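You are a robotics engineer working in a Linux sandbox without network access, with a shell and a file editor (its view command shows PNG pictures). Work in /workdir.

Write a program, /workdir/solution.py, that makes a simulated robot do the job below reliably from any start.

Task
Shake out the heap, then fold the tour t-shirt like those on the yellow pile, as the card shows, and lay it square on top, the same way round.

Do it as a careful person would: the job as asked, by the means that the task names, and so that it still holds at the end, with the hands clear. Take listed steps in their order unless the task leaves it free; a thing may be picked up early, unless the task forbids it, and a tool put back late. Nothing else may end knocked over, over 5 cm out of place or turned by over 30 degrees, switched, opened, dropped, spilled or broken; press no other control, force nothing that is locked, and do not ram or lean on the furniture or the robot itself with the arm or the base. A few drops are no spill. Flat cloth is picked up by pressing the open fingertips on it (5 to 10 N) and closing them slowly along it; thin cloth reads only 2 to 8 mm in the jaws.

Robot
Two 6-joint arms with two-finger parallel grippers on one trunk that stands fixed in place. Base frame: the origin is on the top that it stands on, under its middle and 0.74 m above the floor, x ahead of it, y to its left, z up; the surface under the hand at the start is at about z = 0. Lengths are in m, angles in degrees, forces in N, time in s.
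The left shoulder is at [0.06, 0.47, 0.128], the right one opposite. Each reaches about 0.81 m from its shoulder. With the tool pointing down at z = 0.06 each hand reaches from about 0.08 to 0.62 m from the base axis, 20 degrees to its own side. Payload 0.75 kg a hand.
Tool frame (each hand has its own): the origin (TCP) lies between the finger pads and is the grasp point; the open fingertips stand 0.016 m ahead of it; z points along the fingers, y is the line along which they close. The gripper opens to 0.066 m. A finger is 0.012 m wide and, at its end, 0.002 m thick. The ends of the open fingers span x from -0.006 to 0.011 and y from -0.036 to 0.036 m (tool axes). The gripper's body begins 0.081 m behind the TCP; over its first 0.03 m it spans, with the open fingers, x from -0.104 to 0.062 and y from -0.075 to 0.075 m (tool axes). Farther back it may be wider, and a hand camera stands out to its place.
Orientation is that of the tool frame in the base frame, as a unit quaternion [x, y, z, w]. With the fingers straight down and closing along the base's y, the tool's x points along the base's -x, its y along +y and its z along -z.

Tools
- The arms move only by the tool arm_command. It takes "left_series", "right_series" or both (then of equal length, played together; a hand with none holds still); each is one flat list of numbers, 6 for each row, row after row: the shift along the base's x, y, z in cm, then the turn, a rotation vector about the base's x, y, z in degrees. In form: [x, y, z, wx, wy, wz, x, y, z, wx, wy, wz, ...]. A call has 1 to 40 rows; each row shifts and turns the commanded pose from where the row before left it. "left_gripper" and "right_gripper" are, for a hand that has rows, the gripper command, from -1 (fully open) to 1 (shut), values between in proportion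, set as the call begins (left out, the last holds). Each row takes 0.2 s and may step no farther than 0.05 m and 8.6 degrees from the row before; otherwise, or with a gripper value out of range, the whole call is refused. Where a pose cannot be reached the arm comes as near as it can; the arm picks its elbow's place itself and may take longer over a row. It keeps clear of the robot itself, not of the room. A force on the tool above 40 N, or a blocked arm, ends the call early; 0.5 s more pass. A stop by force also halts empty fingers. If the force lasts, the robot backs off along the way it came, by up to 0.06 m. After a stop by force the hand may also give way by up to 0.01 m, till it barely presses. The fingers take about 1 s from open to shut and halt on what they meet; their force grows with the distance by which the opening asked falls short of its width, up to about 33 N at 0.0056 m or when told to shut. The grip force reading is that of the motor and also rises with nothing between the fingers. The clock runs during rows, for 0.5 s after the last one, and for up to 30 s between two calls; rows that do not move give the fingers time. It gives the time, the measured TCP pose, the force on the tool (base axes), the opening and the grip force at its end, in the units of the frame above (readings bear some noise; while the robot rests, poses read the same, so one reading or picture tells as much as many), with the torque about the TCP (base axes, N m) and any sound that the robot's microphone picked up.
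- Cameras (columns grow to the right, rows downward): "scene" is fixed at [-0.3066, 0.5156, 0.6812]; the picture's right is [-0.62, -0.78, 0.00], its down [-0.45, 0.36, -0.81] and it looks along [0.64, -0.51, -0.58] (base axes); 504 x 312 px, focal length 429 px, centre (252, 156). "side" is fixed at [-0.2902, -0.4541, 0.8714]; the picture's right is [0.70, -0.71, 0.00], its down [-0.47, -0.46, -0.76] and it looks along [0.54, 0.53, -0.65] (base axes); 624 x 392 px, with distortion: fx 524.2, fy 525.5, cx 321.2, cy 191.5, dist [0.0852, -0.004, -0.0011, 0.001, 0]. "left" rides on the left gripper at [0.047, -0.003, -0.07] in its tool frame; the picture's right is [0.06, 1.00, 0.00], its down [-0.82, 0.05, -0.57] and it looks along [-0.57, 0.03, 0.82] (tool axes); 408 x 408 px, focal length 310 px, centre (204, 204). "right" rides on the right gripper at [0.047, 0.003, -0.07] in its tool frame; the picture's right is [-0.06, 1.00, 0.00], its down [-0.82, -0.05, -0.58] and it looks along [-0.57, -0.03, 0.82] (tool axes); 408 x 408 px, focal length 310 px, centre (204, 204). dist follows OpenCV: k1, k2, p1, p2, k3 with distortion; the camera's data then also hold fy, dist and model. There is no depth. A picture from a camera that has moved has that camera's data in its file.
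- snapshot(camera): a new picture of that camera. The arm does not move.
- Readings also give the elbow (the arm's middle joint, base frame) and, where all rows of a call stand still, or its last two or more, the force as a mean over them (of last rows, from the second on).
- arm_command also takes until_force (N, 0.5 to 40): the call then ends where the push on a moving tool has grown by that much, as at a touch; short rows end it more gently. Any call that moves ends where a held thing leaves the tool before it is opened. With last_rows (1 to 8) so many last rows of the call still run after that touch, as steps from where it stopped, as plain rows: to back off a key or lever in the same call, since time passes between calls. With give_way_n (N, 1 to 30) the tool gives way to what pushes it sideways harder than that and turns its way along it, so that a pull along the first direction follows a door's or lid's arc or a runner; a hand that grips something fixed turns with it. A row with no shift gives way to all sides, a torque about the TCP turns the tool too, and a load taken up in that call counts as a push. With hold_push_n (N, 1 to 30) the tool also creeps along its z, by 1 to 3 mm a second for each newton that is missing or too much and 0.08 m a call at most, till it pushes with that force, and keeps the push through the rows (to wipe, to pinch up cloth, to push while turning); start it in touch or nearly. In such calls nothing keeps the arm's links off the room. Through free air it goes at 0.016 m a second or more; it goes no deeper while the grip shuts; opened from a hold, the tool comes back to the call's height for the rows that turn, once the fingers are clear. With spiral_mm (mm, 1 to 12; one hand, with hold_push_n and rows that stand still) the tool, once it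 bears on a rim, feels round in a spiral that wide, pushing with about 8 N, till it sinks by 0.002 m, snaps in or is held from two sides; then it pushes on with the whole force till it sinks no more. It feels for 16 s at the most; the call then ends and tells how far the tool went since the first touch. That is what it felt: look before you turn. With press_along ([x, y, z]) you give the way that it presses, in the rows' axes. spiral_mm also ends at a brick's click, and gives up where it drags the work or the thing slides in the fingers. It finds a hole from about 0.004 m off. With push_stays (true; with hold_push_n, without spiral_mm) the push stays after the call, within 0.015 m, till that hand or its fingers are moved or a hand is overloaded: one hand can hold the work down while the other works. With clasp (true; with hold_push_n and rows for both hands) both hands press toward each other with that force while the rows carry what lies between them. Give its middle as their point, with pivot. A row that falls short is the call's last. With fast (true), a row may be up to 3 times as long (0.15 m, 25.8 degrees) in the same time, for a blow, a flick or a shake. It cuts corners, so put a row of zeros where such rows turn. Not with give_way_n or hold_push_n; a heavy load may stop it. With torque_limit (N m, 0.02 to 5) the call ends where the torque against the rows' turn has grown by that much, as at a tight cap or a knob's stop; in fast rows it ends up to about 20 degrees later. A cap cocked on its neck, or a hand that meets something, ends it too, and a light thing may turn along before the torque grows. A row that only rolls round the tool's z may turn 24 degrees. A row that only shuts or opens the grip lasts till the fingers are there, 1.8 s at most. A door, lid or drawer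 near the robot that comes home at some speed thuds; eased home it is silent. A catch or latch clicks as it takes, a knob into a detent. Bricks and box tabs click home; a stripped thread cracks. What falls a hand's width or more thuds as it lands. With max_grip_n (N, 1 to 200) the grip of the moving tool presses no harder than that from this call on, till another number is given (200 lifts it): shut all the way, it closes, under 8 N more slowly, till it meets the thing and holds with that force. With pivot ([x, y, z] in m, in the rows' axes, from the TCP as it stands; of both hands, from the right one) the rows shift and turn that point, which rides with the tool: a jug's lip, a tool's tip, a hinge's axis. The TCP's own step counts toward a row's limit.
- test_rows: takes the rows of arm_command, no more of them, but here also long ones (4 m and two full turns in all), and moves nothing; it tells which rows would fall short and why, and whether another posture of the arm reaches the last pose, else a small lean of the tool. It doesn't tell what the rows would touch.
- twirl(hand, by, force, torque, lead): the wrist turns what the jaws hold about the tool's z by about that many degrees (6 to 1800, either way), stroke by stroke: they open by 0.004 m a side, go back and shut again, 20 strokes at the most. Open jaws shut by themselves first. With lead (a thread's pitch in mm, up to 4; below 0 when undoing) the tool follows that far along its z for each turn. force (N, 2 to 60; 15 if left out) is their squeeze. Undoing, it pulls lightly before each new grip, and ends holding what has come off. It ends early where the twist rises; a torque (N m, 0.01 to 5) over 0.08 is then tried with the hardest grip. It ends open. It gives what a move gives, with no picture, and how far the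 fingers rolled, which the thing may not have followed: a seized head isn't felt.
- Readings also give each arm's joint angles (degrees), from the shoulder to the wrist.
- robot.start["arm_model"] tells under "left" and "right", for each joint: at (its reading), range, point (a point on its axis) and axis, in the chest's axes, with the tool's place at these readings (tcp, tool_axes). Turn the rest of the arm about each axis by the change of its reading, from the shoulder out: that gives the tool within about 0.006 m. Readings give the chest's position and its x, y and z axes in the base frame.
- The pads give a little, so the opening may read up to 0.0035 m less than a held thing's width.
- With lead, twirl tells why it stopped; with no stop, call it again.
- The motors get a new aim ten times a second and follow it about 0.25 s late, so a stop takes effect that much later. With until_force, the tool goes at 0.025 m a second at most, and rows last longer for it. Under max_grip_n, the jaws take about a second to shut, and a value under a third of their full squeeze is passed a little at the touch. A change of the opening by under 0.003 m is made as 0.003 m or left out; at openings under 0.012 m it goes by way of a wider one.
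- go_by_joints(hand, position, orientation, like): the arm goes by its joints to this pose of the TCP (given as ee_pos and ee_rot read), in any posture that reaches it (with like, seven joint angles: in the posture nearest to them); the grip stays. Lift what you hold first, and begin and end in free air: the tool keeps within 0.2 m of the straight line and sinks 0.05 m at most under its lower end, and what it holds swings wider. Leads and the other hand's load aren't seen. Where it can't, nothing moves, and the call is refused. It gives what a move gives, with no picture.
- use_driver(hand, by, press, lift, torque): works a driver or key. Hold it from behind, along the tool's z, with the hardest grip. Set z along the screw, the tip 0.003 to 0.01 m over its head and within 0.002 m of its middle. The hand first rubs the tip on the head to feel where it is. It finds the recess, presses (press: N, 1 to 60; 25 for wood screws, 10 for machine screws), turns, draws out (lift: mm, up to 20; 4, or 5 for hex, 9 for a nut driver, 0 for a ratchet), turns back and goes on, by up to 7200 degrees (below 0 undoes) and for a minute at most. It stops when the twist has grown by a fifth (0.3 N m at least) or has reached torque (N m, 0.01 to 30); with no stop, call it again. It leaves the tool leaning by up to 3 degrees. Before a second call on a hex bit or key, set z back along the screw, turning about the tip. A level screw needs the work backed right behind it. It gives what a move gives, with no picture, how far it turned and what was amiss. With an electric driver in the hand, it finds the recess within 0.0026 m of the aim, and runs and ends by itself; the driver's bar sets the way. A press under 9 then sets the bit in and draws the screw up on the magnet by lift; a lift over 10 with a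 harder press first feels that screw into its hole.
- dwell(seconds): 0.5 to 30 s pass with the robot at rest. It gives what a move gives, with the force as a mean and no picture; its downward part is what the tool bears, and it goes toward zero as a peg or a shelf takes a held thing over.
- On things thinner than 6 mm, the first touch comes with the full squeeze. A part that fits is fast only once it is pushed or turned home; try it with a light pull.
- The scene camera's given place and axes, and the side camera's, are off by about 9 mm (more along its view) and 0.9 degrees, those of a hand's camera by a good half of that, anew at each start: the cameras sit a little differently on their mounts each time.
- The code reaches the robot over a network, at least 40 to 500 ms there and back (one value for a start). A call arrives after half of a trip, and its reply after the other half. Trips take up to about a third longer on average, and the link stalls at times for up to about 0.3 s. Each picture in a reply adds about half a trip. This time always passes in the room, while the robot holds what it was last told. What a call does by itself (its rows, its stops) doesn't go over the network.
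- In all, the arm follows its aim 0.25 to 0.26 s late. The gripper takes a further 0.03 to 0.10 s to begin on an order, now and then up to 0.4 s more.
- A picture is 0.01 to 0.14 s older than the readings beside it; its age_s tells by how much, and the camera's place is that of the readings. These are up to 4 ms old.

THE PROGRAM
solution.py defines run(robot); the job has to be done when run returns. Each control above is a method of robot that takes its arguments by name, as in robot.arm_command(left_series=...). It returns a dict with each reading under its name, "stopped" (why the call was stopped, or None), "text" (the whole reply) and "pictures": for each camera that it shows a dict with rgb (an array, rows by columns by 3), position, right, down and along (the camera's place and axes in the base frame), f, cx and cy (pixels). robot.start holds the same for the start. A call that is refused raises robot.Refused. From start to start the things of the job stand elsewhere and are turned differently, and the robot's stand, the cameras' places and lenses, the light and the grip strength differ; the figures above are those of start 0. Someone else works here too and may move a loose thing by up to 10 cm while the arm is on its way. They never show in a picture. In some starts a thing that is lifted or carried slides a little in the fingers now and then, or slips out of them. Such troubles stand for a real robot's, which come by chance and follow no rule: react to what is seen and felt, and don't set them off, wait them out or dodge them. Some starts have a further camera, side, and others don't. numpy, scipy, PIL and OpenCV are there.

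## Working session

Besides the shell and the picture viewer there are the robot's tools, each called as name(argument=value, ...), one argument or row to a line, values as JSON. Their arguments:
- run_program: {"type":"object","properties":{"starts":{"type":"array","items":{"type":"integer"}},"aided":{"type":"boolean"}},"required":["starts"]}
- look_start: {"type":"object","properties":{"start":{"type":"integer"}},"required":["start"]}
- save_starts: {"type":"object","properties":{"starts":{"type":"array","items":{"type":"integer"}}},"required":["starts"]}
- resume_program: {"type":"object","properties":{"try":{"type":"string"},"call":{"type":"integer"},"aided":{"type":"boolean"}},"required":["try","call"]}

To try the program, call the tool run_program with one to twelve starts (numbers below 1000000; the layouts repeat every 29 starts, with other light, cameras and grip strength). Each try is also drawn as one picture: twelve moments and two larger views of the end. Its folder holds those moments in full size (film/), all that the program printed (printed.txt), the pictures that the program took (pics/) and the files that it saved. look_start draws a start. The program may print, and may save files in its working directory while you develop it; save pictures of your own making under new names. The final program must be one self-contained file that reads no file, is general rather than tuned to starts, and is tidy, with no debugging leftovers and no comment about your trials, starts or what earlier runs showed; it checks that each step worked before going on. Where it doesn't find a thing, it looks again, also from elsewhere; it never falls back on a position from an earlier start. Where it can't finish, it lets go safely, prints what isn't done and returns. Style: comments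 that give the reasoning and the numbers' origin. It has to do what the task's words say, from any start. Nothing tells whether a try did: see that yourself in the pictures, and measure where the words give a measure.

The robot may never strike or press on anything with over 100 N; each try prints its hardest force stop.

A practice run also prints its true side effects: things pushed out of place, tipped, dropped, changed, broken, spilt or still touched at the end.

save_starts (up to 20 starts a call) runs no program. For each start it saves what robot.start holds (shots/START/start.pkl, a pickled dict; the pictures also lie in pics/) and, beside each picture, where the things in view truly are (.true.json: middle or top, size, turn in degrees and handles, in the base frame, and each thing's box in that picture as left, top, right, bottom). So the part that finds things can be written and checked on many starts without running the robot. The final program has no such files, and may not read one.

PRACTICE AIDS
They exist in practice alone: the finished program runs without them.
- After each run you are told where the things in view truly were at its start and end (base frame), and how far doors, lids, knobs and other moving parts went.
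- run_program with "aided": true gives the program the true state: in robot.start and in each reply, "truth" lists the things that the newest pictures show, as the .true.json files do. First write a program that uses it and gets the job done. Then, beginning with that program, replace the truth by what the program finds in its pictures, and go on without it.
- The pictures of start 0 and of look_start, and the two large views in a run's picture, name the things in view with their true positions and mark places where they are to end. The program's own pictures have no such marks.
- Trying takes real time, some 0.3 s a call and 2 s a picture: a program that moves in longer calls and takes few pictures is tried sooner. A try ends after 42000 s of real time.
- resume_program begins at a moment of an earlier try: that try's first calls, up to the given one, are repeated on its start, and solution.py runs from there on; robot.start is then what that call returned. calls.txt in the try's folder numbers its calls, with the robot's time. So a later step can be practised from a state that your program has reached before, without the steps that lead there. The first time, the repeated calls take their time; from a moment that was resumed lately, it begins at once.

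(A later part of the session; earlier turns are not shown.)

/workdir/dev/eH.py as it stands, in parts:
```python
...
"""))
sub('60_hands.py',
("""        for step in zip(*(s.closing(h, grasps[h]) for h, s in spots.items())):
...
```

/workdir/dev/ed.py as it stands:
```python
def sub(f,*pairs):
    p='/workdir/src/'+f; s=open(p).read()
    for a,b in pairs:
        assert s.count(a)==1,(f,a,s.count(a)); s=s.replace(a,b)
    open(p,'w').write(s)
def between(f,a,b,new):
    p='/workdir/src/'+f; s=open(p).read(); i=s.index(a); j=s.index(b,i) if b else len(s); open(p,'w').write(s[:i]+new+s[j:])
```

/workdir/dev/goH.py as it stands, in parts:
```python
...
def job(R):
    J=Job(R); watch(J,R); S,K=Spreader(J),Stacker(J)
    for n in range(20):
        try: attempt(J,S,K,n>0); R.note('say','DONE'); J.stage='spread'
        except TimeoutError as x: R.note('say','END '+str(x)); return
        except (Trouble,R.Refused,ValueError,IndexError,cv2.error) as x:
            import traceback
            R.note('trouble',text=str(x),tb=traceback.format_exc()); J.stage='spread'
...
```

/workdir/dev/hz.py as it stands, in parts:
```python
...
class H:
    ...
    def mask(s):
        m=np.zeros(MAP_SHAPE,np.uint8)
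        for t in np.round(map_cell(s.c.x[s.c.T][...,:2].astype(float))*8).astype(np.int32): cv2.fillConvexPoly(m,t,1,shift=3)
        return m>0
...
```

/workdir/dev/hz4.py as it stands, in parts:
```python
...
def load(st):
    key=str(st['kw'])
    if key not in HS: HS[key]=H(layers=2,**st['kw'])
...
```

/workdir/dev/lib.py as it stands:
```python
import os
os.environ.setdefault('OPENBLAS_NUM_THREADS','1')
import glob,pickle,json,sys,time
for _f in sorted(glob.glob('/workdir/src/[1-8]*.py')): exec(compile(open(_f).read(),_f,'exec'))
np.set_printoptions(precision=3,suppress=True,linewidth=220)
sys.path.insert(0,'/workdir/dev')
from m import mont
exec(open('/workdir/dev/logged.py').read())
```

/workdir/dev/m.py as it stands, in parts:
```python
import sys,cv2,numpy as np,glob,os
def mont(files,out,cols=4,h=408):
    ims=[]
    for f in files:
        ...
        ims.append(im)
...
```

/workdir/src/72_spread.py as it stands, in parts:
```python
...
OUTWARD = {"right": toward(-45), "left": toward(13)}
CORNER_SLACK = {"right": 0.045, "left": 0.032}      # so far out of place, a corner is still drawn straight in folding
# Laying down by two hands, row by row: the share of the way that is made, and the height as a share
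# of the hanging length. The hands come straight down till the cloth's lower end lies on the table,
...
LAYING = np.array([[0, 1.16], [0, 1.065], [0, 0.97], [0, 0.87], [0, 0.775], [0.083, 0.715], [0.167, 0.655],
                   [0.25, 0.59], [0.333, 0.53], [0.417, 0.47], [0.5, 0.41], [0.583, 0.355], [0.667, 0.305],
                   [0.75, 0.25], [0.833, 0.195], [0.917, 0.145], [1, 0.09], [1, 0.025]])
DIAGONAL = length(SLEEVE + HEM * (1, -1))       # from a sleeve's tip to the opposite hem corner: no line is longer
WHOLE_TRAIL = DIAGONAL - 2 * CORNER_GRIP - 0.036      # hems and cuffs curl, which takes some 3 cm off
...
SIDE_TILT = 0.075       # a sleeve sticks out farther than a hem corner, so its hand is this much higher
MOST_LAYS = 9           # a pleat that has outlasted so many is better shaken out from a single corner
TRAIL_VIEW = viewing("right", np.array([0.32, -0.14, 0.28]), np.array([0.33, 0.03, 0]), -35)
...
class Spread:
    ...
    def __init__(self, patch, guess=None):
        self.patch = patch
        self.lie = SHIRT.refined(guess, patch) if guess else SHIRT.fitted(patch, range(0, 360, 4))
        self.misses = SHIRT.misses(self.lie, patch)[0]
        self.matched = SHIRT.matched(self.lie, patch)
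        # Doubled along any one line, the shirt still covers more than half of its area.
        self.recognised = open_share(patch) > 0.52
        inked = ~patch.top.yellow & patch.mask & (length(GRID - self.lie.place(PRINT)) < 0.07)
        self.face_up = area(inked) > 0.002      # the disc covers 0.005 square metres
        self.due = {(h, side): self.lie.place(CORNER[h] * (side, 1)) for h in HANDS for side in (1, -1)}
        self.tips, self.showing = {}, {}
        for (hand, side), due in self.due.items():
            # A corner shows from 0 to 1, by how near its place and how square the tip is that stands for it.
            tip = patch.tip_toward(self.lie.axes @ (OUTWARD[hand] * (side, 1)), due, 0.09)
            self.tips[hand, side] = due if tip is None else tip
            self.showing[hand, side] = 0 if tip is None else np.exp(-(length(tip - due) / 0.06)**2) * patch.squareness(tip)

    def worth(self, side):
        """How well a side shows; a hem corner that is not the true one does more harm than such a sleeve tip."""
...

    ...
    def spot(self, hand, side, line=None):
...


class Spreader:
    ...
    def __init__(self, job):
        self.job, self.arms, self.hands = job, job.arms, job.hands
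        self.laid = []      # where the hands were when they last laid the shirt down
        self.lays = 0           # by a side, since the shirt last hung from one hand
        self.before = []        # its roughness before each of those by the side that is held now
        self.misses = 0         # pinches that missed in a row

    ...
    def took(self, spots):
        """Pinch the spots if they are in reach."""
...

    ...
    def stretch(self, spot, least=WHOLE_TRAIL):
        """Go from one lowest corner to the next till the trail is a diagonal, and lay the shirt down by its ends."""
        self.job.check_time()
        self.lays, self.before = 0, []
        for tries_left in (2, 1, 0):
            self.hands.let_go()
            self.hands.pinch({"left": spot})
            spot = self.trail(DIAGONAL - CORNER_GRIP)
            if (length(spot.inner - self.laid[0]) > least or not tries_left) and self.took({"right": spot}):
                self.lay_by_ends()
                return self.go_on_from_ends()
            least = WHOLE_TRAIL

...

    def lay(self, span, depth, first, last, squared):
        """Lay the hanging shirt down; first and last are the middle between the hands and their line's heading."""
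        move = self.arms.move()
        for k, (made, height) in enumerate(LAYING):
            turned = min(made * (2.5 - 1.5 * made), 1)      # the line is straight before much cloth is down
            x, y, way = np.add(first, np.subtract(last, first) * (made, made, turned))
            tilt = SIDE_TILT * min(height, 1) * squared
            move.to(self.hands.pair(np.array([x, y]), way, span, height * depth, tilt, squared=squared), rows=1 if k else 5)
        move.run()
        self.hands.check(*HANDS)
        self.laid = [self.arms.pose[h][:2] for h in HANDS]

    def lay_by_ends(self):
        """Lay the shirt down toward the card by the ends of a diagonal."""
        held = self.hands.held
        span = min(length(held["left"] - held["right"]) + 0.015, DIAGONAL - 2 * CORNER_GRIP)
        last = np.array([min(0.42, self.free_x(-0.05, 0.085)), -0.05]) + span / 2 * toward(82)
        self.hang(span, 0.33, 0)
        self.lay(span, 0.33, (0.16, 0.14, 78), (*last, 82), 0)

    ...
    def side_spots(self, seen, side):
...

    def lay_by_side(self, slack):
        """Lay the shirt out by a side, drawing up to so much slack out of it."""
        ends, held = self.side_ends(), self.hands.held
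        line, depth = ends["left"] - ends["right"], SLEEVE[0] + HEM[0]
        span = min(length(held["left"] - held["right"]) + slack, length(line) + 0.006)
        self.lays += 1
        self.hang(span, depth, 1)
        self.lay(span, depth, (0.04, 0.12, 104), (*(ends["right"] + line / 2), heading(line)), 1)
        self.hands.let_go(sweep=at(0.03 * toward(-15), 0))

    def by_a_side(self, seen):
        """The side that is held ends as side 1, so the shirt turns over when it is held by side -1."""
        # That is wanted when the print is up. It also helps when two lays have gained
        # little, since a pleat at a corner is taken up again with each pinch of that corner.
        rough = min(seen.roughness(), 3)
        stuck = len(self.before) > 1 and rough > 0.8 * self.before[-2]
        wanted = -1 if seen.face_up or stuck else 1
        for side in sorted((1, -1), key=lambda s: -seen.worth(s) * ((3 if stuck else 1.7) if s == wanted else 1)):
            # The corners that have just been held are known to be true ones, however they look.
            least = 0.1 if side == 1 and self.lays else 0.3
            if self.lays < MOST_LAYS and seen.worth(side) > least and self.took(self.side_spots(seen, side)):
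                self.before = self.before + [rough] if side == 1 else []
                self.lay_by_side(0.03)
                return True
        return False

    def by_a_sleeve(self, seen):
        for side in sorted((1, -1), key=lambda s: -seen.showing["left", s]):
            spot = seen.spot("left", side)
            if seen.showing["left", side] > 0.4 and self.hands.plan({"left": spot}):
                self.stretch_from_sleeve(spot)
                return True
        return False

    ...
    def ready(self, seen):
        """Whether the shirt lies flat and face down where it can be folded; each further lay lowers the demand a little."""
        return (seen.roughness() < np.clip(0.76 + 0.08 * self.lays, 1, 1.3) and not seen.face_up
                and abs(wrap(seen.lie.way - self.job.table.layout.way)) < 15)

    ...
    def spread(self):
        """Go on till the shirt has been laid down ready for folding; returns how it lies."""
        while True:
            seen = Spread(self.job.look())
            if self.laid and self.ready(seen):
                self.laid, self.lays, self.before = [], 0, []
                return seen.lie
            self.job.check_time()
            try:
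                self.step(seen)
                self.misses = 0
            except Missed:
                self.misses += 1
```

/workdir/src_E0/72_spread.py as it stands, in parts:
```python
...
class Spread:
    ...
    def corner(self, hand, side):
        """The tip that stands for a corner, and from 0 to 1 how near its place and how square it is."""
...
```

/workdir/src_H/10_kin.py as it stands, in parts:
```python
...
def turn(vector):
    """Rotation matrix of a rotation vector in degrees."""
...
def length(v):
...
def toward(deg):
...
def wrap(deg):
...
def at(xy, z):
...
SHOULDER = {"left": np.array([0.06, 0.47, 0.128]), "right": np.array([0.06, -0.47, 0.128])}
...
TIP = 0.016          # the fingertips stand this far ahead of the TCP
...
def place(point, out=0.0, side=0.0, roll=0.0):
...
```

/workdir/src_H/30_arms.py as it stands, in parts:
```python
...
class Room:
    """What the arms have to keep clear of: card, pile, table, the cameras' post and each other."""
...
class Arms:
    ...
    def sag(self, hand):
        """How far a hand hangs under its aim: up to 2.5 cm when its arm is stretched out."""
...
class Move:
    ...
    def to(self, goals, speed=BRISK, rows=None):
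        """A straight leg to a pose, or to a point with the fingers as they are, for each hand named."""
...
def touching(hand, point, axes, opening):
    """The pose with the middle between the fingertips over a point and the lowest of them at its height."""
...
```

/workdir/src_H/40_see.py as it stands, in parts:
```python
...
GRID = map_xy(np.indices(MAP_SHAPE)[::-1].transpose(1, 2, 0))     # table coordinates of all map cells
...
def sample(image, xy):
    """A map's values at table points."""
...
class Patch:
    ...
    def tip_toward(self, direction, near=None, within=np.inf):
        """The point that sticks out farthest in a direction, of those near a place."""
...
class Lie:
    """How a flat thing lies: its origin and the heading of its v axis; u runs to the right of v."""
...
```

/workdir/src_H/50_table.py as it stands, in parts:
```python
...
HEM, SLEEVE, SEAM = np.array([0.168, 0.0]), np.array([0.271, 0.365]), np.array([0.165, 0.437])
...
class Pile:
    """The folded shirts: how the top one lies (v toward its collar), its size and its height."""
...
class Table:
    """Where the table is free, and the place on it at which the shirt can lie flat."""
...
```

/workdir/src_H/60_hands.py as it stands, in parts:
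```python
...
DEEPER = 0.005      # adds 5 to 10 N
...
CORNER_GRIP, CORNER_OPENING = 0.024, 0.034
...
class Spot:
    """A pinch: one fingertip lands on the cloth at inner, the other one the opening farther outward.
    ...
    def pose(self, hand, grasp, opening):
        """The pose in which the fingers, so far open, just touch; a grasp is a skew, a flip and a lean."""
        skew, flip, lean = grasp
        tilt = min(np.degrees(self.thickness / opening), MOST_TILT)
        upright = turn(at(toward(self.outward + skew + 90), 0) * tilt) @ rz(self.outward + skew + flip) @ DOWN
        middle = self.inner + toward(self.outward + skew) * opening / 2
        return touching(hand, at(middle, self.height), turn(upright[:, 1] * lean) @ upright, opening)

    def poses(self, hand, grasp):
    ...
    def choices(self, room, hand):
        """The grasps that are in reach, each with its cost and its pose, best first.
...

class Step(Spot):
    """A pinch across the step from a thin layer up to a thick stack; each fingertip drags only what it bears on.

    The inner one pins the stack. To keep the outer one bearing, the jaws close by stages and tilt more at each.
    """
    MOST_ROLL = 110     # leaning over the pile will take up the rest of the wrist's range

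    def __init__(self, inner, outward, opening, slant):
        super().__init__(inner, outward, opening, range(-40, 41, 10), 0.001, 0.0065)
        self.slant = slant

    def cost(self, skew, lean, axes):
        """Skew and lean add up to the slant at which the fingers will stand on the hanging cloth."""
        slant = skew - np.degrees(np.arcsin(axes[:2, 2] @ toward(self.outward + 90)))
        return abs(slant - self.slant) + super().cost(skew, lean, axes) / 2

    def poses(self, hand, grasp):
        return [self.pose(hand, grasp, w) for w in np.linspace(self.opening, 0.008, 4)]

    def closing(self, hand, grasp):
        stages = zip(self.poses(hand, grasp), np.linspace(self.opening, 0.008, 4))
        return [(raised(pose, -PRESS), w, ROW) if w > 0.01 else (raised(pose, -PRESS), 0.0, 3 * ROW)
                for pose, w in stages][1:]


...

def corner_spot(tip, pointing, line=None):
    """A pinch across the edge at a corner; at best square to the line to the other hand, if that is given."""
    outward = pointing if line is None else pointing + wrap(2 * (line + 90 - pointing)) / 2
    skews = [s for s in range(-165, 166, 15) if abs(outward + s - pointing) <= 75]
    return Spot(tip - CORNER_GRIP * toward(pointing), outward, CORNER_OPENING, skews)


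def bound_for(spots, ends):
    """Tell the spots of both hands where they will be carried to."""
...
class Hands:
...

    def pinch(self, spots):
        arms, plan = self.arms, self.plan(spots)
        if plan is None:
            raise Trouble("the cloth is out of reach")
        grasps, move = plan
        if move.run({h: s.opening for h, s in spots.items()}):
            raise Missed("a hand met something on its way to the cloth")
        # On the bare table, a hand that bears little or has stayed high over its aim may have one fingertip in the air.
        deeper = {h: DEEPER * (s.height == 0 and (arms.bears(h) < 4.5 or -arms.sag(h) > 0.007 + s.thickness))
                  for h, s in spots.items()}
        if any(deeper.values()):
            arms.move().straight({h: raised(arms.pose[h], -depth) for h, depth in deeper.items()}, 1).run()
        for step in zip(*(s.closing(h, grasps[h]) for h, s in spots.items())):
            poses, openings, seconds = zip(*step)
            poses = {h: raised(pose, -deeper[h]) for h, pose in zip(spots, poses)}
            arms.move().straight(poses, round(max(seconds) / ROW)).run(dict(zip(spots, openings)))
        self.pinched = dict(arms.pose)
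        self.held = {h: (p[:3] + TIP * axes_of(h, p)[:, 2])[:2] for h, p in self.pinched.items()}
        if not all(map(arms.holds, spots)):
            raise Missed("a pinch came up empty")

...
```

View /workdir/view/a.jpg

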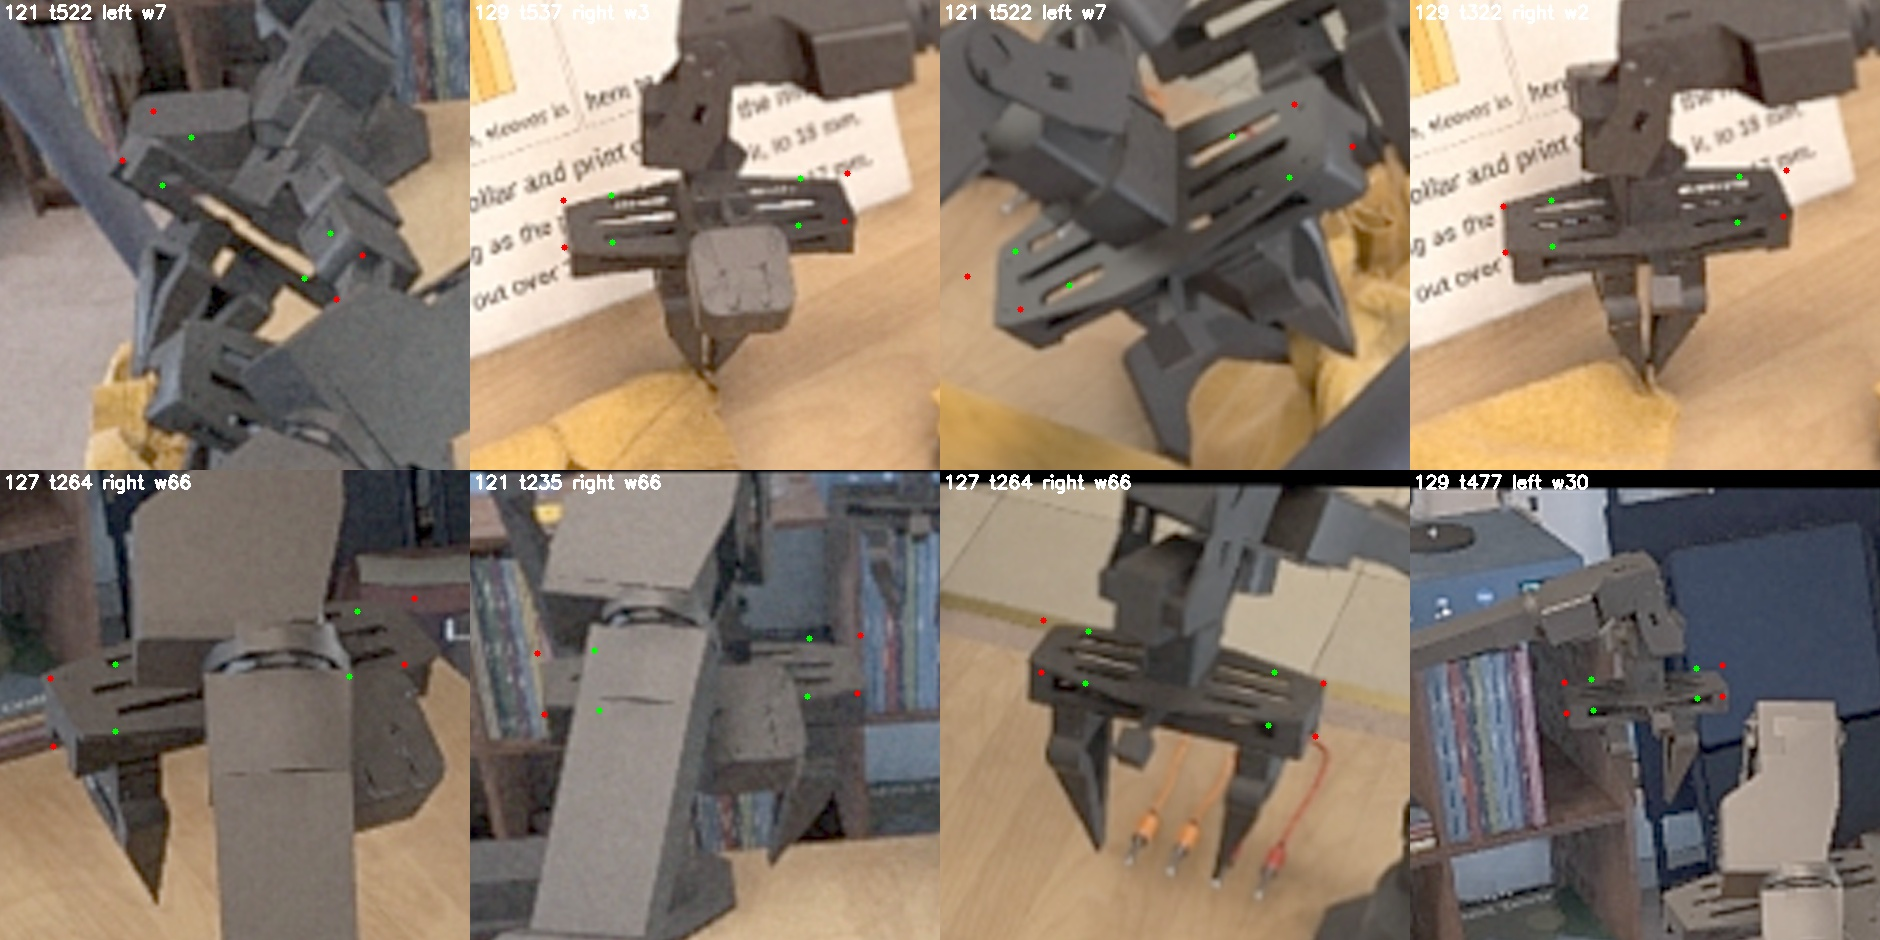

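```bash
cd /workdir/dev; cat > r77.py <<'E'
from lib import *
def table(rep):
    P=Pile.__new__(Pile); P.lie=Lie(rep['origin'],rep['way']); P.width,P.length,P.height=rep['size']; P.label=rep['label']
    T=Table.__new__(Table); T.pile=P; T.space=rep['space'].astype(np.float32); free=T.space>0
    card=~free&~P.mask(.02)&(GRID[...,0]>.4)&(abs(GRID[...,1])<.4); foot=GRID[::4,::4][card[::4,::4]]
    T.room=Room([at(p+(.34*z,0),z) for z in np.arange(0,.28,.018) for p in foot]+[at(p,P.height) for p in GRID[::4,::4][P.mask(0)[::4,::4]]]); T.layout=Lie(*rep['layout']); return T
seen=pickle.load(open('/tmp/spaces.pkl','rb'))
def skews(T,dx=0):
    tip=T.layout.place(HEM-.005*toward(-45))-(dx,0); s=corner_spot(tip,T.layout.way-135,T.layout.way-13); s.skews=range(-45,61,15); o={}
    for c,g,p in s.choices(T.room,'right'): o.setdefault(g[0],g[2])
    return ' '.join('%d/%d'%(k,o[k]) for k in sorted(o))
if __name__=='__main__':
  for m in sorted(seen)[::2]:
    T=table(seen[m][1]); print(m,'gap %.0f'%(1e3*sample(T.space,T.layout.place(HEM))),skews(T),'| -20:',skews(T,.02),flush=True)
E
python3 r77.py; cat /tmp/scan1.txt
```

```text
0 gap 31 -45/-18 -30/-12 -15/-6 0/-24 45/6 60/0 | -20: -45/-6 -30/0 -15/0 0/0 15/0 30/0 45/0 60/0
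2 gap 56 -45/0 -30/0 -15/0 0/0 15/0 30/0 45/0 60/0 | -20: -45/0 -30/0 -15/0 0/0 15/0 30/0 45/0 60/0
4 gap 54 -45/-6 -30/0 -15/0 0/0 15/0 30/0 45/0 60/0 | -20: -45/0 -30/0 -15/0 0/0 15/0 30/0 45/0 60/0
6 gap 22 -45/-18 -30/-12 -15/-36 | -20: -45/-6 -30/-6 -15/-6 0/-18 15/6
8 gap 21 -45/-18 -30/-12 | -20: -45/-6 -30/0 -15/0 0/-12 15/0 30/0 45/0 60/0
10 gap 20 -45/-18 -30/-18 | -20: -45/-12 -30/-6 -15/-6 0/-12
12 gap 36 -45/-12 -30/-12 -15/-6 0/-18 | -20: -45/-6 -30/0 -15/0 0/0 15/0 30/0 45/0 60/0
14 gap 26 -45/-12 -30/-6 45/0 60/0 | -20: -45/0 -30/0 -15/0 0/0 15/0 30/0 45/0 60/0
16 gap 37 -45/-12 -30/-6 -15/-6 0/-6 | -20: -45/0 -30/0 -15/0 0/-6 15/-6 30/-6 45/-12
18 gap 30 -45/-12 -30/-6 -15/6 | -20: -45/0 -30/-6 -15/-6 0/-6 15/-12 30/-12
20 gap 26 -45/-18 -30/-12 -15/-18 | -20: -45/-6 -30/-12 -15/-12 0/-18
23 gap 17 -45/-18 -30/-24 | -20: -45/-6 -30/-6 -15/-6 0/-12
25 gap 46 -45/-6 -30/-6 -15/0 0/-6 15/-12 | -20: -45/0 -30/0 -15/0 0/0 15/0 30/0 45/0 60/0
27 gap 28 -45/-12 -30/-6 -15/-18 | -20: -45/-6 -30/0 -15/0 0/0 15/0 30/0 45/0 60/0
{'G': 1} open 0.929  flat  2  nh  53 fh  53 ns  14 nk   7 | 93 90 95 90 90 92 90 90 100 92 92 90 100 94
{} open 0.983  flat  8  nh  26 fh  25 ns   5 nk   3 | 101 98 101 96 97 99 95 96 101 99 97 95 101 100
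{'z0': 0.93} open 0.965  flat  5  nh  34 fh  33 ns   5 nk   3 | 100 96 99 95 95 99 93 94 99 96 95 94 101 95
```

```bash
cd /workdir/dev; cat > r78.py <<'E'
from r5 import *
out=pickle.load(open('/tmp/lays3.pkl','rb'))
for lo,hi in((-90,-38),(-38,-22),(-22,-8),(-8,8),(8,90)):
  for kind in('same','flip'):
    S=[d for d in out if d['kind']==kind and lo<d['skewr']<=hi]
    if S: w=np.array([d['pin']['right'][2]*1e3 for d in S]); print(kind,lo,hi,len(S),'thin %.2f'%np.mean(w<2.0),np.percentile(w,(10,50,90)).round(1))
# change of the true corner's offset per same-side pinch
prev=None; D=[]
for d in out:
    p,prev=prev,d
    if d['kind']=='same' and p and (p['r'],p['n'])==(d['r'],d['n']) and d['t']-p['t']<40: D.append((d['skewr'],d['pin']['right'][2]*1e3,*p['fh'],*(d['fh']-p['fh'])))
D=np.array(D)
for lo,hi in((-90,-38),(-38,-22),(-22,-8),(-8,8)):
    for a,b in((0,2),(2,9)):
        S=D[(D[:,0]>lo)&(D[:,0]<=hi)&(D[:,1]>a)&(D[:,1]<=b)]
        if len(S): print(lo,hi,'w',a,b,len(S),'fh before',S[:,2:4].mean(0).round(),'change',S[:,4:].mean(0).round(1))
E
python3 r78.py; cat /tmp/scan1.txt
```

```text
same -90 -38 46 thin 0.52 [1.6 1.9 3. ]
same -38 -22 63 thin 0.46 [1.6 2.1 2.7]
same -22 -8 30 thin 0.13 [1.9 2.4 3. ]
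same -8 8 35 thin 0.00 [2.1 2.6 3.4]
flip -8 8 45 thin 0.02 [2.1 2.4 2.9]
-90 -38 w 0 2 24 fh before [-27.  25.] change [ 1.7 -2.9]
-90 -38 w 2 9 21 fh before [-40.  13.] change [-1.1 -0.2]
-38 -22 w 0 2 30 fh before [-14.  18.] change [-7.4  3. ]
-38 -22 w 2 9 32 fh before [-21.  27.] change [-0.8 -2.5]
-22 -8 w 0 2 7 fh before [-4. 11.] change [ 4.  -5.9]
-22 -8 w 2 9 23 fh before [-22.  22.] change [ 2.5 -0.1]
-8 8 w 0 2 2 fh before [ 4. 30.] change [ 6.5 -0.7]
-8 8 w 2 9 32 fh before [-19.  26.] change [ 3.1 -5.7]
{'G': 1} open 0.929  flat  2  nh  53 fh  53 ns  14 nk   7 | 93 90 95 90 90 92 90 90 100 92 92 90 100 94
{} open 0.983  flat  8  nh  26 fh  25 ns   5 nk   3 | 101 98 101 96 97 99 95 96 101 99 97 95 101 100
{'z0': 0.93} open 0.965  flat  5  nh  34 fh  33 ns   5 nk   3 | 100 96 99 95 95 99 93 94 99 96 95 94 101 95
{'z0': 0.81} open 0.974  flat  9  nh  24 fh  30 ns   8 nk   5 | 100 91 101 96 99 99 94 91 100 99 98 94 101 100
```

```bash
cd /workdir/dev; grep -n "corner_spot" ../src/*.py goH.py; cat > eI.py <<'E'
from ed import *
sub('60_hands.py',
('''        middle = self.inner + toward(self.outward + skew) * opening / 2
        return touching(hand, at(middle, self.height), turn(upright[:, 1] * lean) @ upright, opening)
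''','''        middle = self.inner_at(skew) + toward(self.outward + skew) * opening / 2
        # Near its own shoulder an arm is twice as stiff, and half the depth presses as hard.
        height = self.height + 0.002 * (length(middle - SHOULDER[hand][:2]) < 0.28)
        return touching(hand, at(middle, height), turn(upright[:, 1] * lean) @ upright, opening)

    def inner_at(self, skew):
        return self.inner
'''),
('''class Step(Spot):''','''class Corner(Spot):
    """A pinch across the edge at a corner; at best square to the line to the other hand, if that is given."""

    def __init__(self, tip, pointing, line=None):
        outward = pointing if line is None else pointing + wrap(2 * (line + 90 - pointing)) / 2
        skews = [s for s in range(-165, 166, 15) if abs(outward + s - pointing) <= 75]
        super().__init__(tip - CORNER_GRIP * toward(pointing), outward, CORNER_OPENING, skews)
        self.aside = pointing - outward

    def inner_at(self, skew):
        """Jaws that are skewed toward the tip move along the seam; past the open hem they would get one panel only."""
        pivot = CORNER_GRIP / 2 * np.clip(np.sign(skew) * self.aside / 40, 0, 1)
        return self.inner + pivot * (toward(self.outward) - toward(self.outward + skew))


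class Step(Spot):'''),
('''def corner_spot(tip, pointing, line=None):
    """A pinch across the edge at a corner; at best square to the line to the other hand, if that is given."""
    outward = pointing if line is None else pointing + wrap(2 * (line + 90 - pointing)) / 2
    skews = [s for s in range(-165, 166, 15) if abs(outward + s - pointing) <= 75]
    return Spot(tip - CORNER_GRIP * toward(pointing), outward, CORNER_OPENING, skews)


''',''),
('''    def pinch(self, spots):
''','''    def shortfall(self, hand, spot):
        """How much deeper a hand that has landed on the bare table should aim, to press as it ought to."""
        bears, high = self.arms.bears(hand), -self.arms.sag(hand)
        if bears > 20:
            return high * (12 / bears - 1)      # the reading has a few newtons of friction in it
        # A hand that bears little, or has stayed high over its aim, may have one fingertip in the air.
        return DEEPER * (bears < 4.5 or high > 0.007 + spot.thickness)

    def pinch(self, spots):
'''),
('''        # On the bare table, a hand that bears little or has stayed high over its aim may have one fingertip in the air.
        deeper = {h: DEEPER * (s.height == 0 and (arms.bears(h) < 4.5 or -arms.sag(h) > 0.007 + s.thickness))
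                  for h, s in spots.items()}
''','''        deeper = {h: self.shortfall(h, s) if s.height == 0 else 0 for h, s in spots.items()}
'''))
p='/workdir/src/72_spread.py'; s=open(p).read().replace('corner_spot(','Corner('); open(p,'w').write(s)
E
python3 eI.py; sed -i 's/corner_spot(/Corner(/' r77.py; sleep 420; cat /tmp/scan1.txt
```

```text
../src/60_hands.py:92:def corner_spot(tip, pointing, line=None):
../src/72_spread.py:72:        return corner_spot(tip, self.patch.outward_at(tip), line)
../src/72_spread.py:112:        return corner_spot(tip, cloth.outward_at(tip))
../src/72_spread.py:200:            spots = {"left": corner_spot(tip, patch.outward_at(tip), heading(tip - right)), "right": Spot(right, 0, 0, [])}
../src/72_spread.py:206:        spot = corner_spot(tip, patch.outward_at(tip))
../src/72_spread.py:256:            spot = corner_spot(tip, patch.outward_at(tip))
{'G': 1} open 0.929  flat  2  nh  53 fh  53 ns  14 nk   7 | 93 90 95 90 90 92 90 90 100 92 92 90 100 94
{} open 0.983  flat  8  nh  26 fh  25 ns   5 nk   3 | 101 98 101 96 97 99 95 96 101 99 97 95 101 100
{'z0': 0.93} open 0.965  flat  5  nh  34 fh  33 ns   5 nk   3 | 100 96 99 95 95 99 93 94 99 96 95 94 101 95
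{'z0': 0.81} open 0.974  flat  9  nh  24 fh  30 ns   8 nk   5 | 100 91 101 96 99 99 94 91 100 99 98 94 101 100
{'f': 0.14} open 0.970  flat  6  nh  27 fh  34 ns   8 nk   4 | 102 92 97 95 96 100 92 96 99 100 97 96 101 98
{'f': 0.14, 'z0': 0.93} open 0.867  flat  0  nh  42 fh  67 ns  12 nk  25 | 92 83 85 81 84 89 85 85 91 87 91 85 87 89
{'f': 0.2, 'n': 2} open 0.867  flat  0  nh  36 fh  58 ns  13 nk  29 | 86 83 89 83 81 93 85 89 93 89 83 83 85 92
{'f': 0.2, 'n': 2, 'z0': 0.93, 'd': 0.09} open 0.905  flat  1  nh  34 fh  51 ns   8 nk  20 | 97 89 93 89 86 95 86 94 94 89 89 85 87 95
{'d': 0.02} open 0.959  flat  6  nh  35 fh  40 ns   6 nk   3 | 98 93 98 95 95 99 94 94 98 95 94 92 101 98
{'d': 0.08, 'z0': 0.95} open 0.972  flat  7  nh  32 fh  31 ns   7 nk   3 | 102 93 101 96 95 99 94 95 100 94 97 94 101 98
{'p': 1.4} open 0.976  flat  7  nh  26 fh  30 ns   8 nk   3 | 101 95 100 95 95 96 95 96 100 100 99 94 101 99
{'p': 0.8} open 0.982  flat  8  nh  26 fh  24 ns   7 nk   3 | 101 97 101 96 97 99 94 96 101 100 97 95 101 101
{'rest': 5} open 0.975  flat  8  nh  28 fh  28 ns   8 nk   4 | 101 93 101 96 97 97 95 96 98 99 97 95 101 99
{'tilt': 0.03} open 0.967  flat  7  nh  38 fh  28 ns  12 nk   4 | 99 98 96 96 96 98 93 93 100 100 95 93 98 99
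{'tilt': 0.11} open 0.960  flat  5  nh  41 fh  43 ns   7 nk   3 | 98 93 101 93 93 96 94 93 101 96 96 92 101 97
{'sl': -0.015} open 0.979  flat  8  nh  25 fh  26 ns  10 nk   3 | 101 97 100 95 95 99 94 96 100 100 98 95 101 100
{'sl': 0.008} open 0.969  flat  6  nh  31 fh  37 ns   7 nk   4 | 101 94 99 95 96 99 95 94 98 96 97 93 101 97
{'f': 0.14, 'p': 1.5} open 0.953  flat  6  nh  31 fh  55 ns   8 nk   3 | 98 91 98 91 92 100 93 93 100 95 93 92 101 97
{'f': 0.14, 'n': 4, 'p': 1.5} open 0.910  flat  0  nh  32 fh  54 ns   6 nk  13 | 87 82 89 90 89 95 89 93 94 91 92 95 92 95
{'top': 1} open 0.972  flat  8  nh  28 fh  26 ns  13 nk   6 | 100 96 99 94 96 97 94 93 100 97 98 95 101 100
{'rows0': 3} open 0.958  flat  6  nh  38 fh  41 ns   6 nk   3 | 100 93 100 93 93 96 94 90 99 97 97 91 101 97
```

```bash
cd /workdir/dev; python3 hz4.py "[dict(p=.9,z0=.84),dict(p=.9,z0=.84,f=.085,d=.04,n=4),dict(p=.9,f=.075,d=.035,n=4),dict(p=.9,f=.06,d=.03,n=5),dict(p=.9,f=.085,d=.06,n=3),dict(p=.9,z0=.84,sl=-.006),dict(p=.9,z0=.84,wait=2),dict(p=.9,z0=.84,rows0=7),dict(p=.9,z0=.84,tilt=.06),dict(p=.9,z0=.84,rest=11),dict(p=.9,z0=.84,d=.03),dict(p=.9,z0=.84,top=5)]"
```

```text
{'p': 0.9, 'z0': 0.84} open 0.977  flat  8  nh  25 fh  28 ns   6 nk   3 | 101 94 101 96 98 99 93 93 101 101 97 93 101 100
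{'p': 0.9, 'z0': 0.84, 'f': 0.085, 'd': 0.04, 'n': 4} open 0.977  flat  9  nh  26 fh  27 ns   6 nk   3 | 101 94 101 96 98 99 93 93 100 100 97 97 101 100
{'p': 0.9, 'f': 0.075, 'd': 0.035, 'n': 4} open 0.983  flat  9  nh  26 fh  23 ns   5 nk   3 | 101 97 101 96 97 99 93 96 101 100 97 95 101 101
{'p': 0.9, 'f': 0.06, 'd': 0.03, 'n': 5} open 0.985  flat  9  nh  23 fh  23 ns   6 nk   3 | 101 98 101 96 97 100 94 96 100 101 98 95 101 101
{'p': 0.9, 'f': 0.085, 'd': 0.06, 'n': 3} open 0.978  flat  9  nh  28 fh  25 ns   7 nk   4 | 101 98 101 96 98 99 94 92 100 97 96 97 101 98
{'p': 0.9, 'z0': 0.84, 'sl': -0.006} open 0.981  flat 11  nh  24 fh  29 ns   7 nk   3 | 101 97 99 97 99 97 92 94 100 101 99 96 101 99
{'p': 0.9, 'z0': 0.84, 'wait': 2} open 0.966  flat  6  nh  32 fh  28 ns  10 nk   6 | 99 97 98 95 96 99 91 91 99 95 96 95 101 101
{'p': 0.9, 'z0': 0.84, 'rows0': 7} open 0.985  flat 10  nh  22 fh  20 ns   8 nk   3 | 100 97 101 97 98 97 93 96 100 101 98 98 101 101
{'p': 0.9, 'z0': 0.84, 'tilt': 0.06} open 0.978  flat  7  nh  28 fh  26 ns   5 nk   4 | 100 95 100 97 97 99 92 96 98 101 97 97 101 99
{'p': 0.9, 'z0': 0.84, 'rest': 11} open 0.975  flat  8  nh  26 fh  34 ns   6 nk   3 | 101 93 101 96 98 100 92 94 100 100 97 93 101 98
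{'p': 0.9, 'z0': 0.84, 'd': 0.03} open 0.979  flat  7  nh  28 fh  26 ns   6 nk   3 | 101 93 101 96 96 99 93 96 101 100 97 95 101 100
{'p': 0.9, 'z0': 0.84, 'top': 5} open 0.967  flat  8  nh  35 fh  30 ns   9 nk   5 | 101 95 101 95 96 98 90 90 99 98 97 95 101 98
```

```bash
cd /workdir/dev; cat > r79.py <<'E'
from r5 import *
out=pickle.load(open('/tmp/lays3.pkl','rb')); A=[]
for d in out:
    if d['hung']:
        i,j=d['ij']; C=np.array(d['hung']['truth']['own_corners']); P=d['hung']['pose']
        A.append((d['T'],*((P['right'][2]-TIP-C[[j,1-j],2])*1e3),*((P['left'][2]-TIP-C[[i,5-i],2])*1e3),*(C[1-j,:2]-P['right'][:2])*1e3))
A=np.array(A)
for T in(0,1,2): print(T,len(A[A[:,0]==T]),np.percentile(A[A[:,0]==T][:,1:],(10,50,90),axis=0).round().T.tolist())
E
python3 r79.py; python3 rl.py 025 | grep -o 'r[01]\.[0-9] m[0-9.]*r[01]\.[0-9] [0-9]*:P[^O]*O[0-9]*\[[^]]*\]' | cut -c1-200
```

```text
0 22 [[-8.0, 2.0, 15.0], [299.0, 320.0, 338.0], [-0.0, 7.0, 12.0], [498.0, 504.0, 519.0], [-19.0, 23.0, 65.0], [-7.0, 34.0, 64.0]]
1 25 [[-6.0, 2.0, 13.0], [290.0, 314.0, 327.0], [-3.0, 6.0, 12.0], [488.0, 510.0, 521.0], [-29.0, 8.0, 49.0], [57.0, 81.0, 104.0]]
2 54 [[-7.0, 2.0, 11.0], [295.0, 316.0, 330.0], [-2.0, 4.0, 12.0], [492.0, 505.0, 519.0], [-17.0, 9.0, 55.0], [53.0, 83.0, 105.0]]
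r0.6 m1.20r0.6 151:P[l2.2 r2.2] L[side- 0.75] m0.79 m0.79 167:P[l2.2 r2.2] L[side1 0.53] O477[188, 199, 217]
r0.9 m0.96r0.9 172:P[l2.3 r2.0] L[side- 0.74] m0.78 m0.78 186:P[l2.3 r3.5] L[side1 0.51] O461[181, 207, 220]
r0.5 m1.36r0.5 142:P[l2.2 r2.5] L[side- 0.73] m0.80 m0.80 160:P[l2.9 r2.2] L[side1 0.50] O473[190, 194, 200]
r0.6 m1.14r0.6 380:P[l2.2 r2.6] L[side- 0.74] m0.78 m0.78 397:P[l2.2 r1.9] L[side1 0.52] O475[181, 195, 217]
r1.2 m1.12r1.2 307:P[l2.3 r2.3] L[side- 0.71] m0.65 m0.65 321:P[l2.9 r1.9] L[side1 0.49] O475[177, 191, 214]
r1.1 m1.12r1.1 235:P[l2.8 r2.4] L[side- 0.71] m0.78 m0.78 250:P[l2.4 r2.4] L[side1 0.50] O467[176, 198, 222]
```

```bash
cd /workdir/dev; cat > eI2.py <<'E'
from ed import *
f='72_spread.py'
between(f,'# Laying down by two hands, row by row','DIAGONAL =','''# Laying down by two hands: a row, the share of the way that is made by then, and the height as a share of the
# hanging length. In the end the hands go forward about as fast as they sink, so that the cloth does not pile up.
ENDS_LAYING = np.array([[0, 0, 1.16], [4, 0, 0.775], [10, 0.5, 0.41], [16, 1, 0.09], [17, 1, 0.025]])
# The hem's free corner meets the table at 0.8 of that length. A shallow stretch there makes it trail and not tuck under.
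SIDE_LAYING = np.array([[0, 0, 1.16], [3, 0, 0.87], [8, 0.3, 0.72], [12, 0.675, 0.41], [16, 1, 0.1], [17, 1, 0.025]])
''')
sub(f,
('MOST_LAYS = 9 ','MOST_LAYS = 10'),
('''            tip = patch.tip_toward(self.lie.axes @ (OUTWARD[hand] * (side, 1)), due, 0.09)
''','''            tip = patch.tip_toward(self.lie.axes @ (OUTWARD[hand] * (side, 1)), due, TIP_RANGE[hand])
'''),
('''# Laying down by two hands: a row''','''TIP_RANGE = {"right": 0.16, "left": 0.09}       # so far from its place, a tip may stand for a corner that is tucked under
# Laying down by two hands: a row'''),
('''        self.before = []        # its roughness before each of those by the side that is held now
''','''        self.repeats = 0        # how many of those in a row were by the same side
'''),
('''        self.lays, self.before = 0, []
        for tries''','''        self.lays = self.repeats = 0
        for tries'''),
('''self.laid, self.lays, self.before = [], 0, []''','''self.laid, self.lays, self.repeats = [], 0, 0'''),
('''    def lay(self, span, depth, first, last, squared):''','''    def lay(self, laying, span, depth, first, last, squared):'''),
('''        for k, (made, height) in enumerate(LAYING):
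''','''        for k in range(round(laying[-1, 0]) + 1):
            made, height = (np.interp(k, laying[:, 0], column) for column in laying.T[1:])
'''),
('rows=1 if k else 5)','rows=1 if k else 5 + squared)'),
('self.lay(span, 0.33, (0.16','self.lay(ENDS_LAYING, span, 0.33, (0.16'),
('''        self.lays += 1
''','''        self.lays, self.repeats = self.lays + 1, self.repeats + 1
'''),
('self.lay(span, depth, (0.04','self.lay(SIDE_LAYING, span, depth, (0.04'),
('np.clip(0.76 + 0.08 * self.lays, 1, 1.3) and not seen.face_up\n                and abs(wrap(seen.lie.way - self.job.table.layout.way)) < 15)',
 'np.clip(0.85 + 0.05 * self.lays, 1, 1.2) and not seen.face_up\n                and abs(wrap(seen.lie.way - self.job.table.layout.way)) < 15)'))
between(f,'    def by_a_side(self, seen):','    def by_a_sleeve','''    def sides_to_take(self, seen):
        """The sides that are worth taking, best first; what is held ends as side 1, so side -1 turns the shirt over."""
        if not self.lays or abs(wrap(seen.lie.way - self.job.table.layout.way)) > 30:
            return [side for side in ((-1, 1) if seen.face_up else (1, -1)) if seen.worth(side) > 0.3]
        # A fault at a held corner is taken up again with each pinch of it, and pleats the free side.
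        # It only falls out when the other side is held, even if that has to be taken by a tucked corner.
        allowed = 2 if seen.worth(-1) < 0.35 else 1 if seen.face_up else 4
        return [side for side in ((1, -1) if self.repeats < allowed else (-1, 1))
                if seen.showing["right", side] > 0 and seen.showing["left", side] > 0.1]

    def by_a_side(self, seen):
        for side in self.sides_to_take(seen) if self.lays < MOST_LAYS else []:
            if self.took(self.side_spots(seen, side)):
                self.repeats *= side == 1
                self.lay_by_side(0.03)
                return True
        return False

''')
E
python3 eI2.py; sed -n 1,30p ../src/72_spread.py; grep -n "def tip_toward" -A6 ../src/40_see.py; cat tryB.py; sed -n 1,60p fake.py
```

```text
# --------------------------------------------------------------- spreading

# Of each side of the shirt, the right hand takes the hem corner and the left hand the sleeve tip.
CORNER = {"right": HEM, "left": SLEEVE}
OUTWARD = {"right": toward(-45), "left": toward(13)}
CORNER_SLACK = {"right": 0.045, "left": 0.032}      # so far out of place, a corner is still drawn straight in folding
TIP_RANGE = {"right": 0.16, "left": 0.09}       # so far from its place, a tip may stand for a corner that is tucked under
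# Laying down by two hands: a row, the share of the way that is made by then, and the height as a share of the
# hanging length. In the end the hands go forward about as fast as they sink, so that the cloth does not pile up.
ENDS_LAYING = np.array([[0, 0, 1.16], [4, 0, 0.775], [10, 0.5, 0.41], [16, 1, 0.09], [17, 1, 0.025]])
# The hem's free corner meets the table at 0.8 of that length. A shallow stretch there makes it trail and not tuck under.
SIDE_LAYING = np.array([[0, 0, 1.16], [3, 0, 0.87], [8, 0.3, 0.72], [12, 0.675, 0.41], [16, 1, 0.1], [17, 1, 0.025]])
DIAGONAL = length(SLEEVE + HEM * (1, -1))       # from a sleeve's tip to the opposite hem corner: no line is longer
WHOLE_TRAIL = DIAGONAL - 2 * CORNER_GRIP - 0.036      # hems and cuffs curl, which takes some 3 cm off
CUFF_STEP, SHOULDER_STEP = 0.145, 0.097     # a free sleeve stands out steeply at its cuff, and slopes at its shoulder
SIDE_TILT = 0.075       # a sleeve sticks out farther than a hem corner, so its hand is this much higher
MOST_LAYS = 10          # a pleat that has outlasted so many is better shaken out from a single corner
TRAIL_VIEW = viewing("right", np.array([0.32, -0.14, 0.28]), np.array([0.33, 0.03, 0]), -35)


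def open_share(patch):
    return area(patch.mask) / cv2.contourArea(SHIRT.corners.astype(np.float32))


def cuff_faces_right(patch, frame):
    """Whether the cloth that reaches back from the hands' line falls off steeply to the right, and only there."""
    u, v = frame.local(patch.points).T
    reach = np.array([np.max(-u[abs(v - s) < 0.004], initial=0) for s in np.arange(-0.23, 0.201, 0.005)])
    # Steps are taken over 5 cm. The free sleeve lies 0.25 to 0.33 m back; steps nearer to the hands are pleats.
    steps = (reach[10:] - reach[:-10]) * (np.maximum(reach[10:], reach[:-10]) > 0.21)
126:    def tip_toward(self, direction, near=None, within=np.inf):
127-        """The point that sticks out farthest in a direction, of those near a place."""
128-        points = self.outline if near is None else self.outline[length(self.outline - near) < within]
129-        return points[np.argmax(points @ direction)] if len(points) else None
130-
131-    def farthest_from(self, xy):
132-        return self.outline[np.argmax(length(self.outline - xy))]
# tryB.py gofile "[starts]" : the dev runner on the stand-in
from ex import *
import lib
def one(n):
    exec(open(sys.argv[1]).read(),vars(lib)); F=Fake(n%29,n//29); params(F,np.random.default_rng(n)); R=Logged(F,'/tmp/f%d.pkl'%n); vars(lib).update(lib.LANES.get(n,{})); lib.BOTH_HALVES=0; lib.JOB_SECONDS=200; lib.WIDTH_SLACK=.06; lib.SIZE_SLACK=.06
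    try: lib.job(R)
    except Exception: R.note('error',text=traceback.format_exc())
    print(n,F.warn,flush=True)
with mp.Pool(2,maxtasksperchild=1) as p: p.map(one,eval(sys.argv[2]),1)
"""Fake robot round the stand-in cloth."""
from lib import *
from cloth import Cloth,raster,normals,PAT
from scipy.spatial.transform import Slerp
class Refused(Exception): pass
def box(c,R,h):
    v=np.array([[i,j,k] for i in(-1,1) for j in(-1,1) for k in(-1,1)])*h@R.T+c
    return v,np.array([[0,1,3],[0,3,2],[4,6,7],[4,7,5],[0,4,5],[0,5,1],[2,3,7],[2,7,6],[0,2,6],[0,6,4],[1,5,7],[1,7,3]])
def rod(a,b,r):
    z=unit(b-a); x=unit(np.cross(z,[.3,.1,1.01])); return box((a+b)/2,np.c_[x,np.cross(z,x),z],[r,r,length(b-a)/2])
def things(n):
    d={}
    for f in sorted(glob.glob(f'/workdir/shots/{n}/pics/*.true.json')):
        for t in json.load(open(f))['things']:
            k=t['name']
            if k not in d or (k.startswith('folded') and t['centre'][2]>d[k]['centre'][2]): d[k]=t
    r=np.random.default_rng(n)
    if 'folding card' not in d: d['folding card']=dict(name='folding card',centre=[r.uniform(.59,.64),r.uniform(-.13,.06),.133] if n!=22 else [-.4,0,.133],yaw=r.uniform(-100,-80))
    return d
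def segdist(a,b,c,d):
    t=np.linspace(0,1,7)[:,None]; p=a+(b-a)*t; r=p-c; e=d-c; return length(r-np.clip(r@e/(e@e+1e-12),0,1)[:,None]*e).min()
class Fake:
    Refused=Refused
    def __init__(s,n,seed=0,aided=True,side=True,film=False,flat=None,miss=0,**kw):
        s.rng=rng=np.random.default_rng(seed*100+n); s.st=st=pickle.load(open(f'/workdir/shots/{n}/start.pkl','rb')); s.th=things(n); s.aided=aided; s.miss=miss
        s.c=c=kw.get("cloth") or Cloth(**kw); s.t=0; s.lat=.15; s.warn={}; s.grabs=[]; s.film=[] if film else None; s.tf=0
        p=s.th['folded tour t-shirt']; s.pile=np.array(p['centre'][:2]),p['yaw']; k=s.th['folding card']; s.card=np.array(k['centre'][:2]),k['yaw']
        c.BOX.np[:7]=[*s.pile[0],*toward(p['yaw'])[:2],.10-.012,.115-.012,.04-.012]
        s.cmd={h:(np.array(st[h+'_ee_pos']),Rotation.from_quat(st[h+'_ee_rot']).as_matrix()) for h in HANDS}
        s.q={h:joints(h,*s.cmd[h]) for h in HANDS}; s.hist={h:[s.q[h]]*8 for h in HANDS}; s.w={h:.066 for h in HANDS}; s.wt=dict(s.w); s.pin={h:None for h in HANDS}; s.f={h:0 for h in HANDS}
        s.now={h:links(h,s.q[h]) for h in HANDS}
        g=cv2.resize(rng.normal(size=(60,700)).astype(np.float32),(1400,1400),interpolation=cv2.INTER_CUBIC); s.woodtex=1+.035*g.T
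        s.cast={k:np.exp(rng.normal(size=3)*.03)*rng.uniform(.8,1.15) for k in('left','right','scene','side')}
        s.cams=[k for k in st['pictures'] if side or k!='side']
        if flat is not None: c.flat(*flat); c.run(30)
        else:
            hc=np.array(s.th['tour t-shirt']['centre'][:2]); c.flat((0,0),rng.uniform(0,360),rng.choice([-1,1])); i=rng.integers(len(c.T)); c.x[:,:2]+=hc-c.x[c.T[i],:2].mean(0); bx=c.BOX.np[0]; c.BOX.np[0]=9
            tri,w,_=c.cast(np.r_[hc,1],np.r_[hc,-1]); now=(c.x[c.T[tri]]*w[...,None]).sum(1)
            for d,T in(((0,0,.55),1),((0,0,0),1.),((0,0,-.43),.8)):
                m=int(T*250); c.pins(tri,w,now,now+d,m); c.run(m); now=now+d
            c.NC.np[1]=0; c.run(150); c.x[:,:2]+=hc-c.x[:,:2].mean(0); c.BOX.np[0]=bx
        s.start=s.reply(); s.start['pictures']={k:s.picture(k) for k in s.cams}
    def truth(s):
        c=s.c; x=c.x.astype(float); m=np.zeros((400,400),np.uint8)
        for t in np.round((x[c.T][...,:2]-x[:,:2].mean(0))*500+200).astype(np.int32): cv2.fillConvexPoly(m,t,1)
        return [dict(name='tour t-shirt',centre=x.mean(0).tolist(),top_z=x[:,2].max(),own_corners=x[c.corners].tolist(),neck=x[c.neckv].mean(0).tolist(),lies_open=m.sum()*4e-6/(c.area/c.layers))]+[s.th[k] for k in('folded tour t-shirt','folding card')]
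    def reply(s):
        r={'time_s':round(s.t,1),'stopped':None,'text':'','pictures':{},'left_joint angles':[0]*7,'right_joint angles':[0]*7}
        for h in HANDS:
            _,_,p,R=s.now[h]; r[h+'_ee_pos']=p.tolist(); r[h+'_ee_rot']=Rotation.from_matrix(R).as_quat().tolist(); r[h+'_force']=[0,0,s.f[h]]
            r[h+'_width']=max(s.w[h],0 if s.pin[h] is None else .002); r[h+'_gripper_force']=25. if s.w[h]<.001 else 0.
        if s.aided: r['truth']=s.truth()
        return r
    def note(s,k,v):
        if v>s.warn.get(k,(0,))[0]: s.warn[k]=(round(float(v),3),round(s.t,1))
    def caps(s,h):
        e,w,p,R=s.now[h]; L=lambda *v:p+R@v
        return [(SHOULDER[h],e,.04),(e,w,.035),(w,L(0,0,-.11),.04),(L(0,-.055,-.1),L(0,.055,-.1),.022),(L(.045,0,-.075),L(-.085,0,-.1),.02),(L(0,0,-.07),L(0,0,-.01),.012)]
    def check(s):
        C={h:s.caps(h) for h in HANDS}; R=rz(s.card[1])
```

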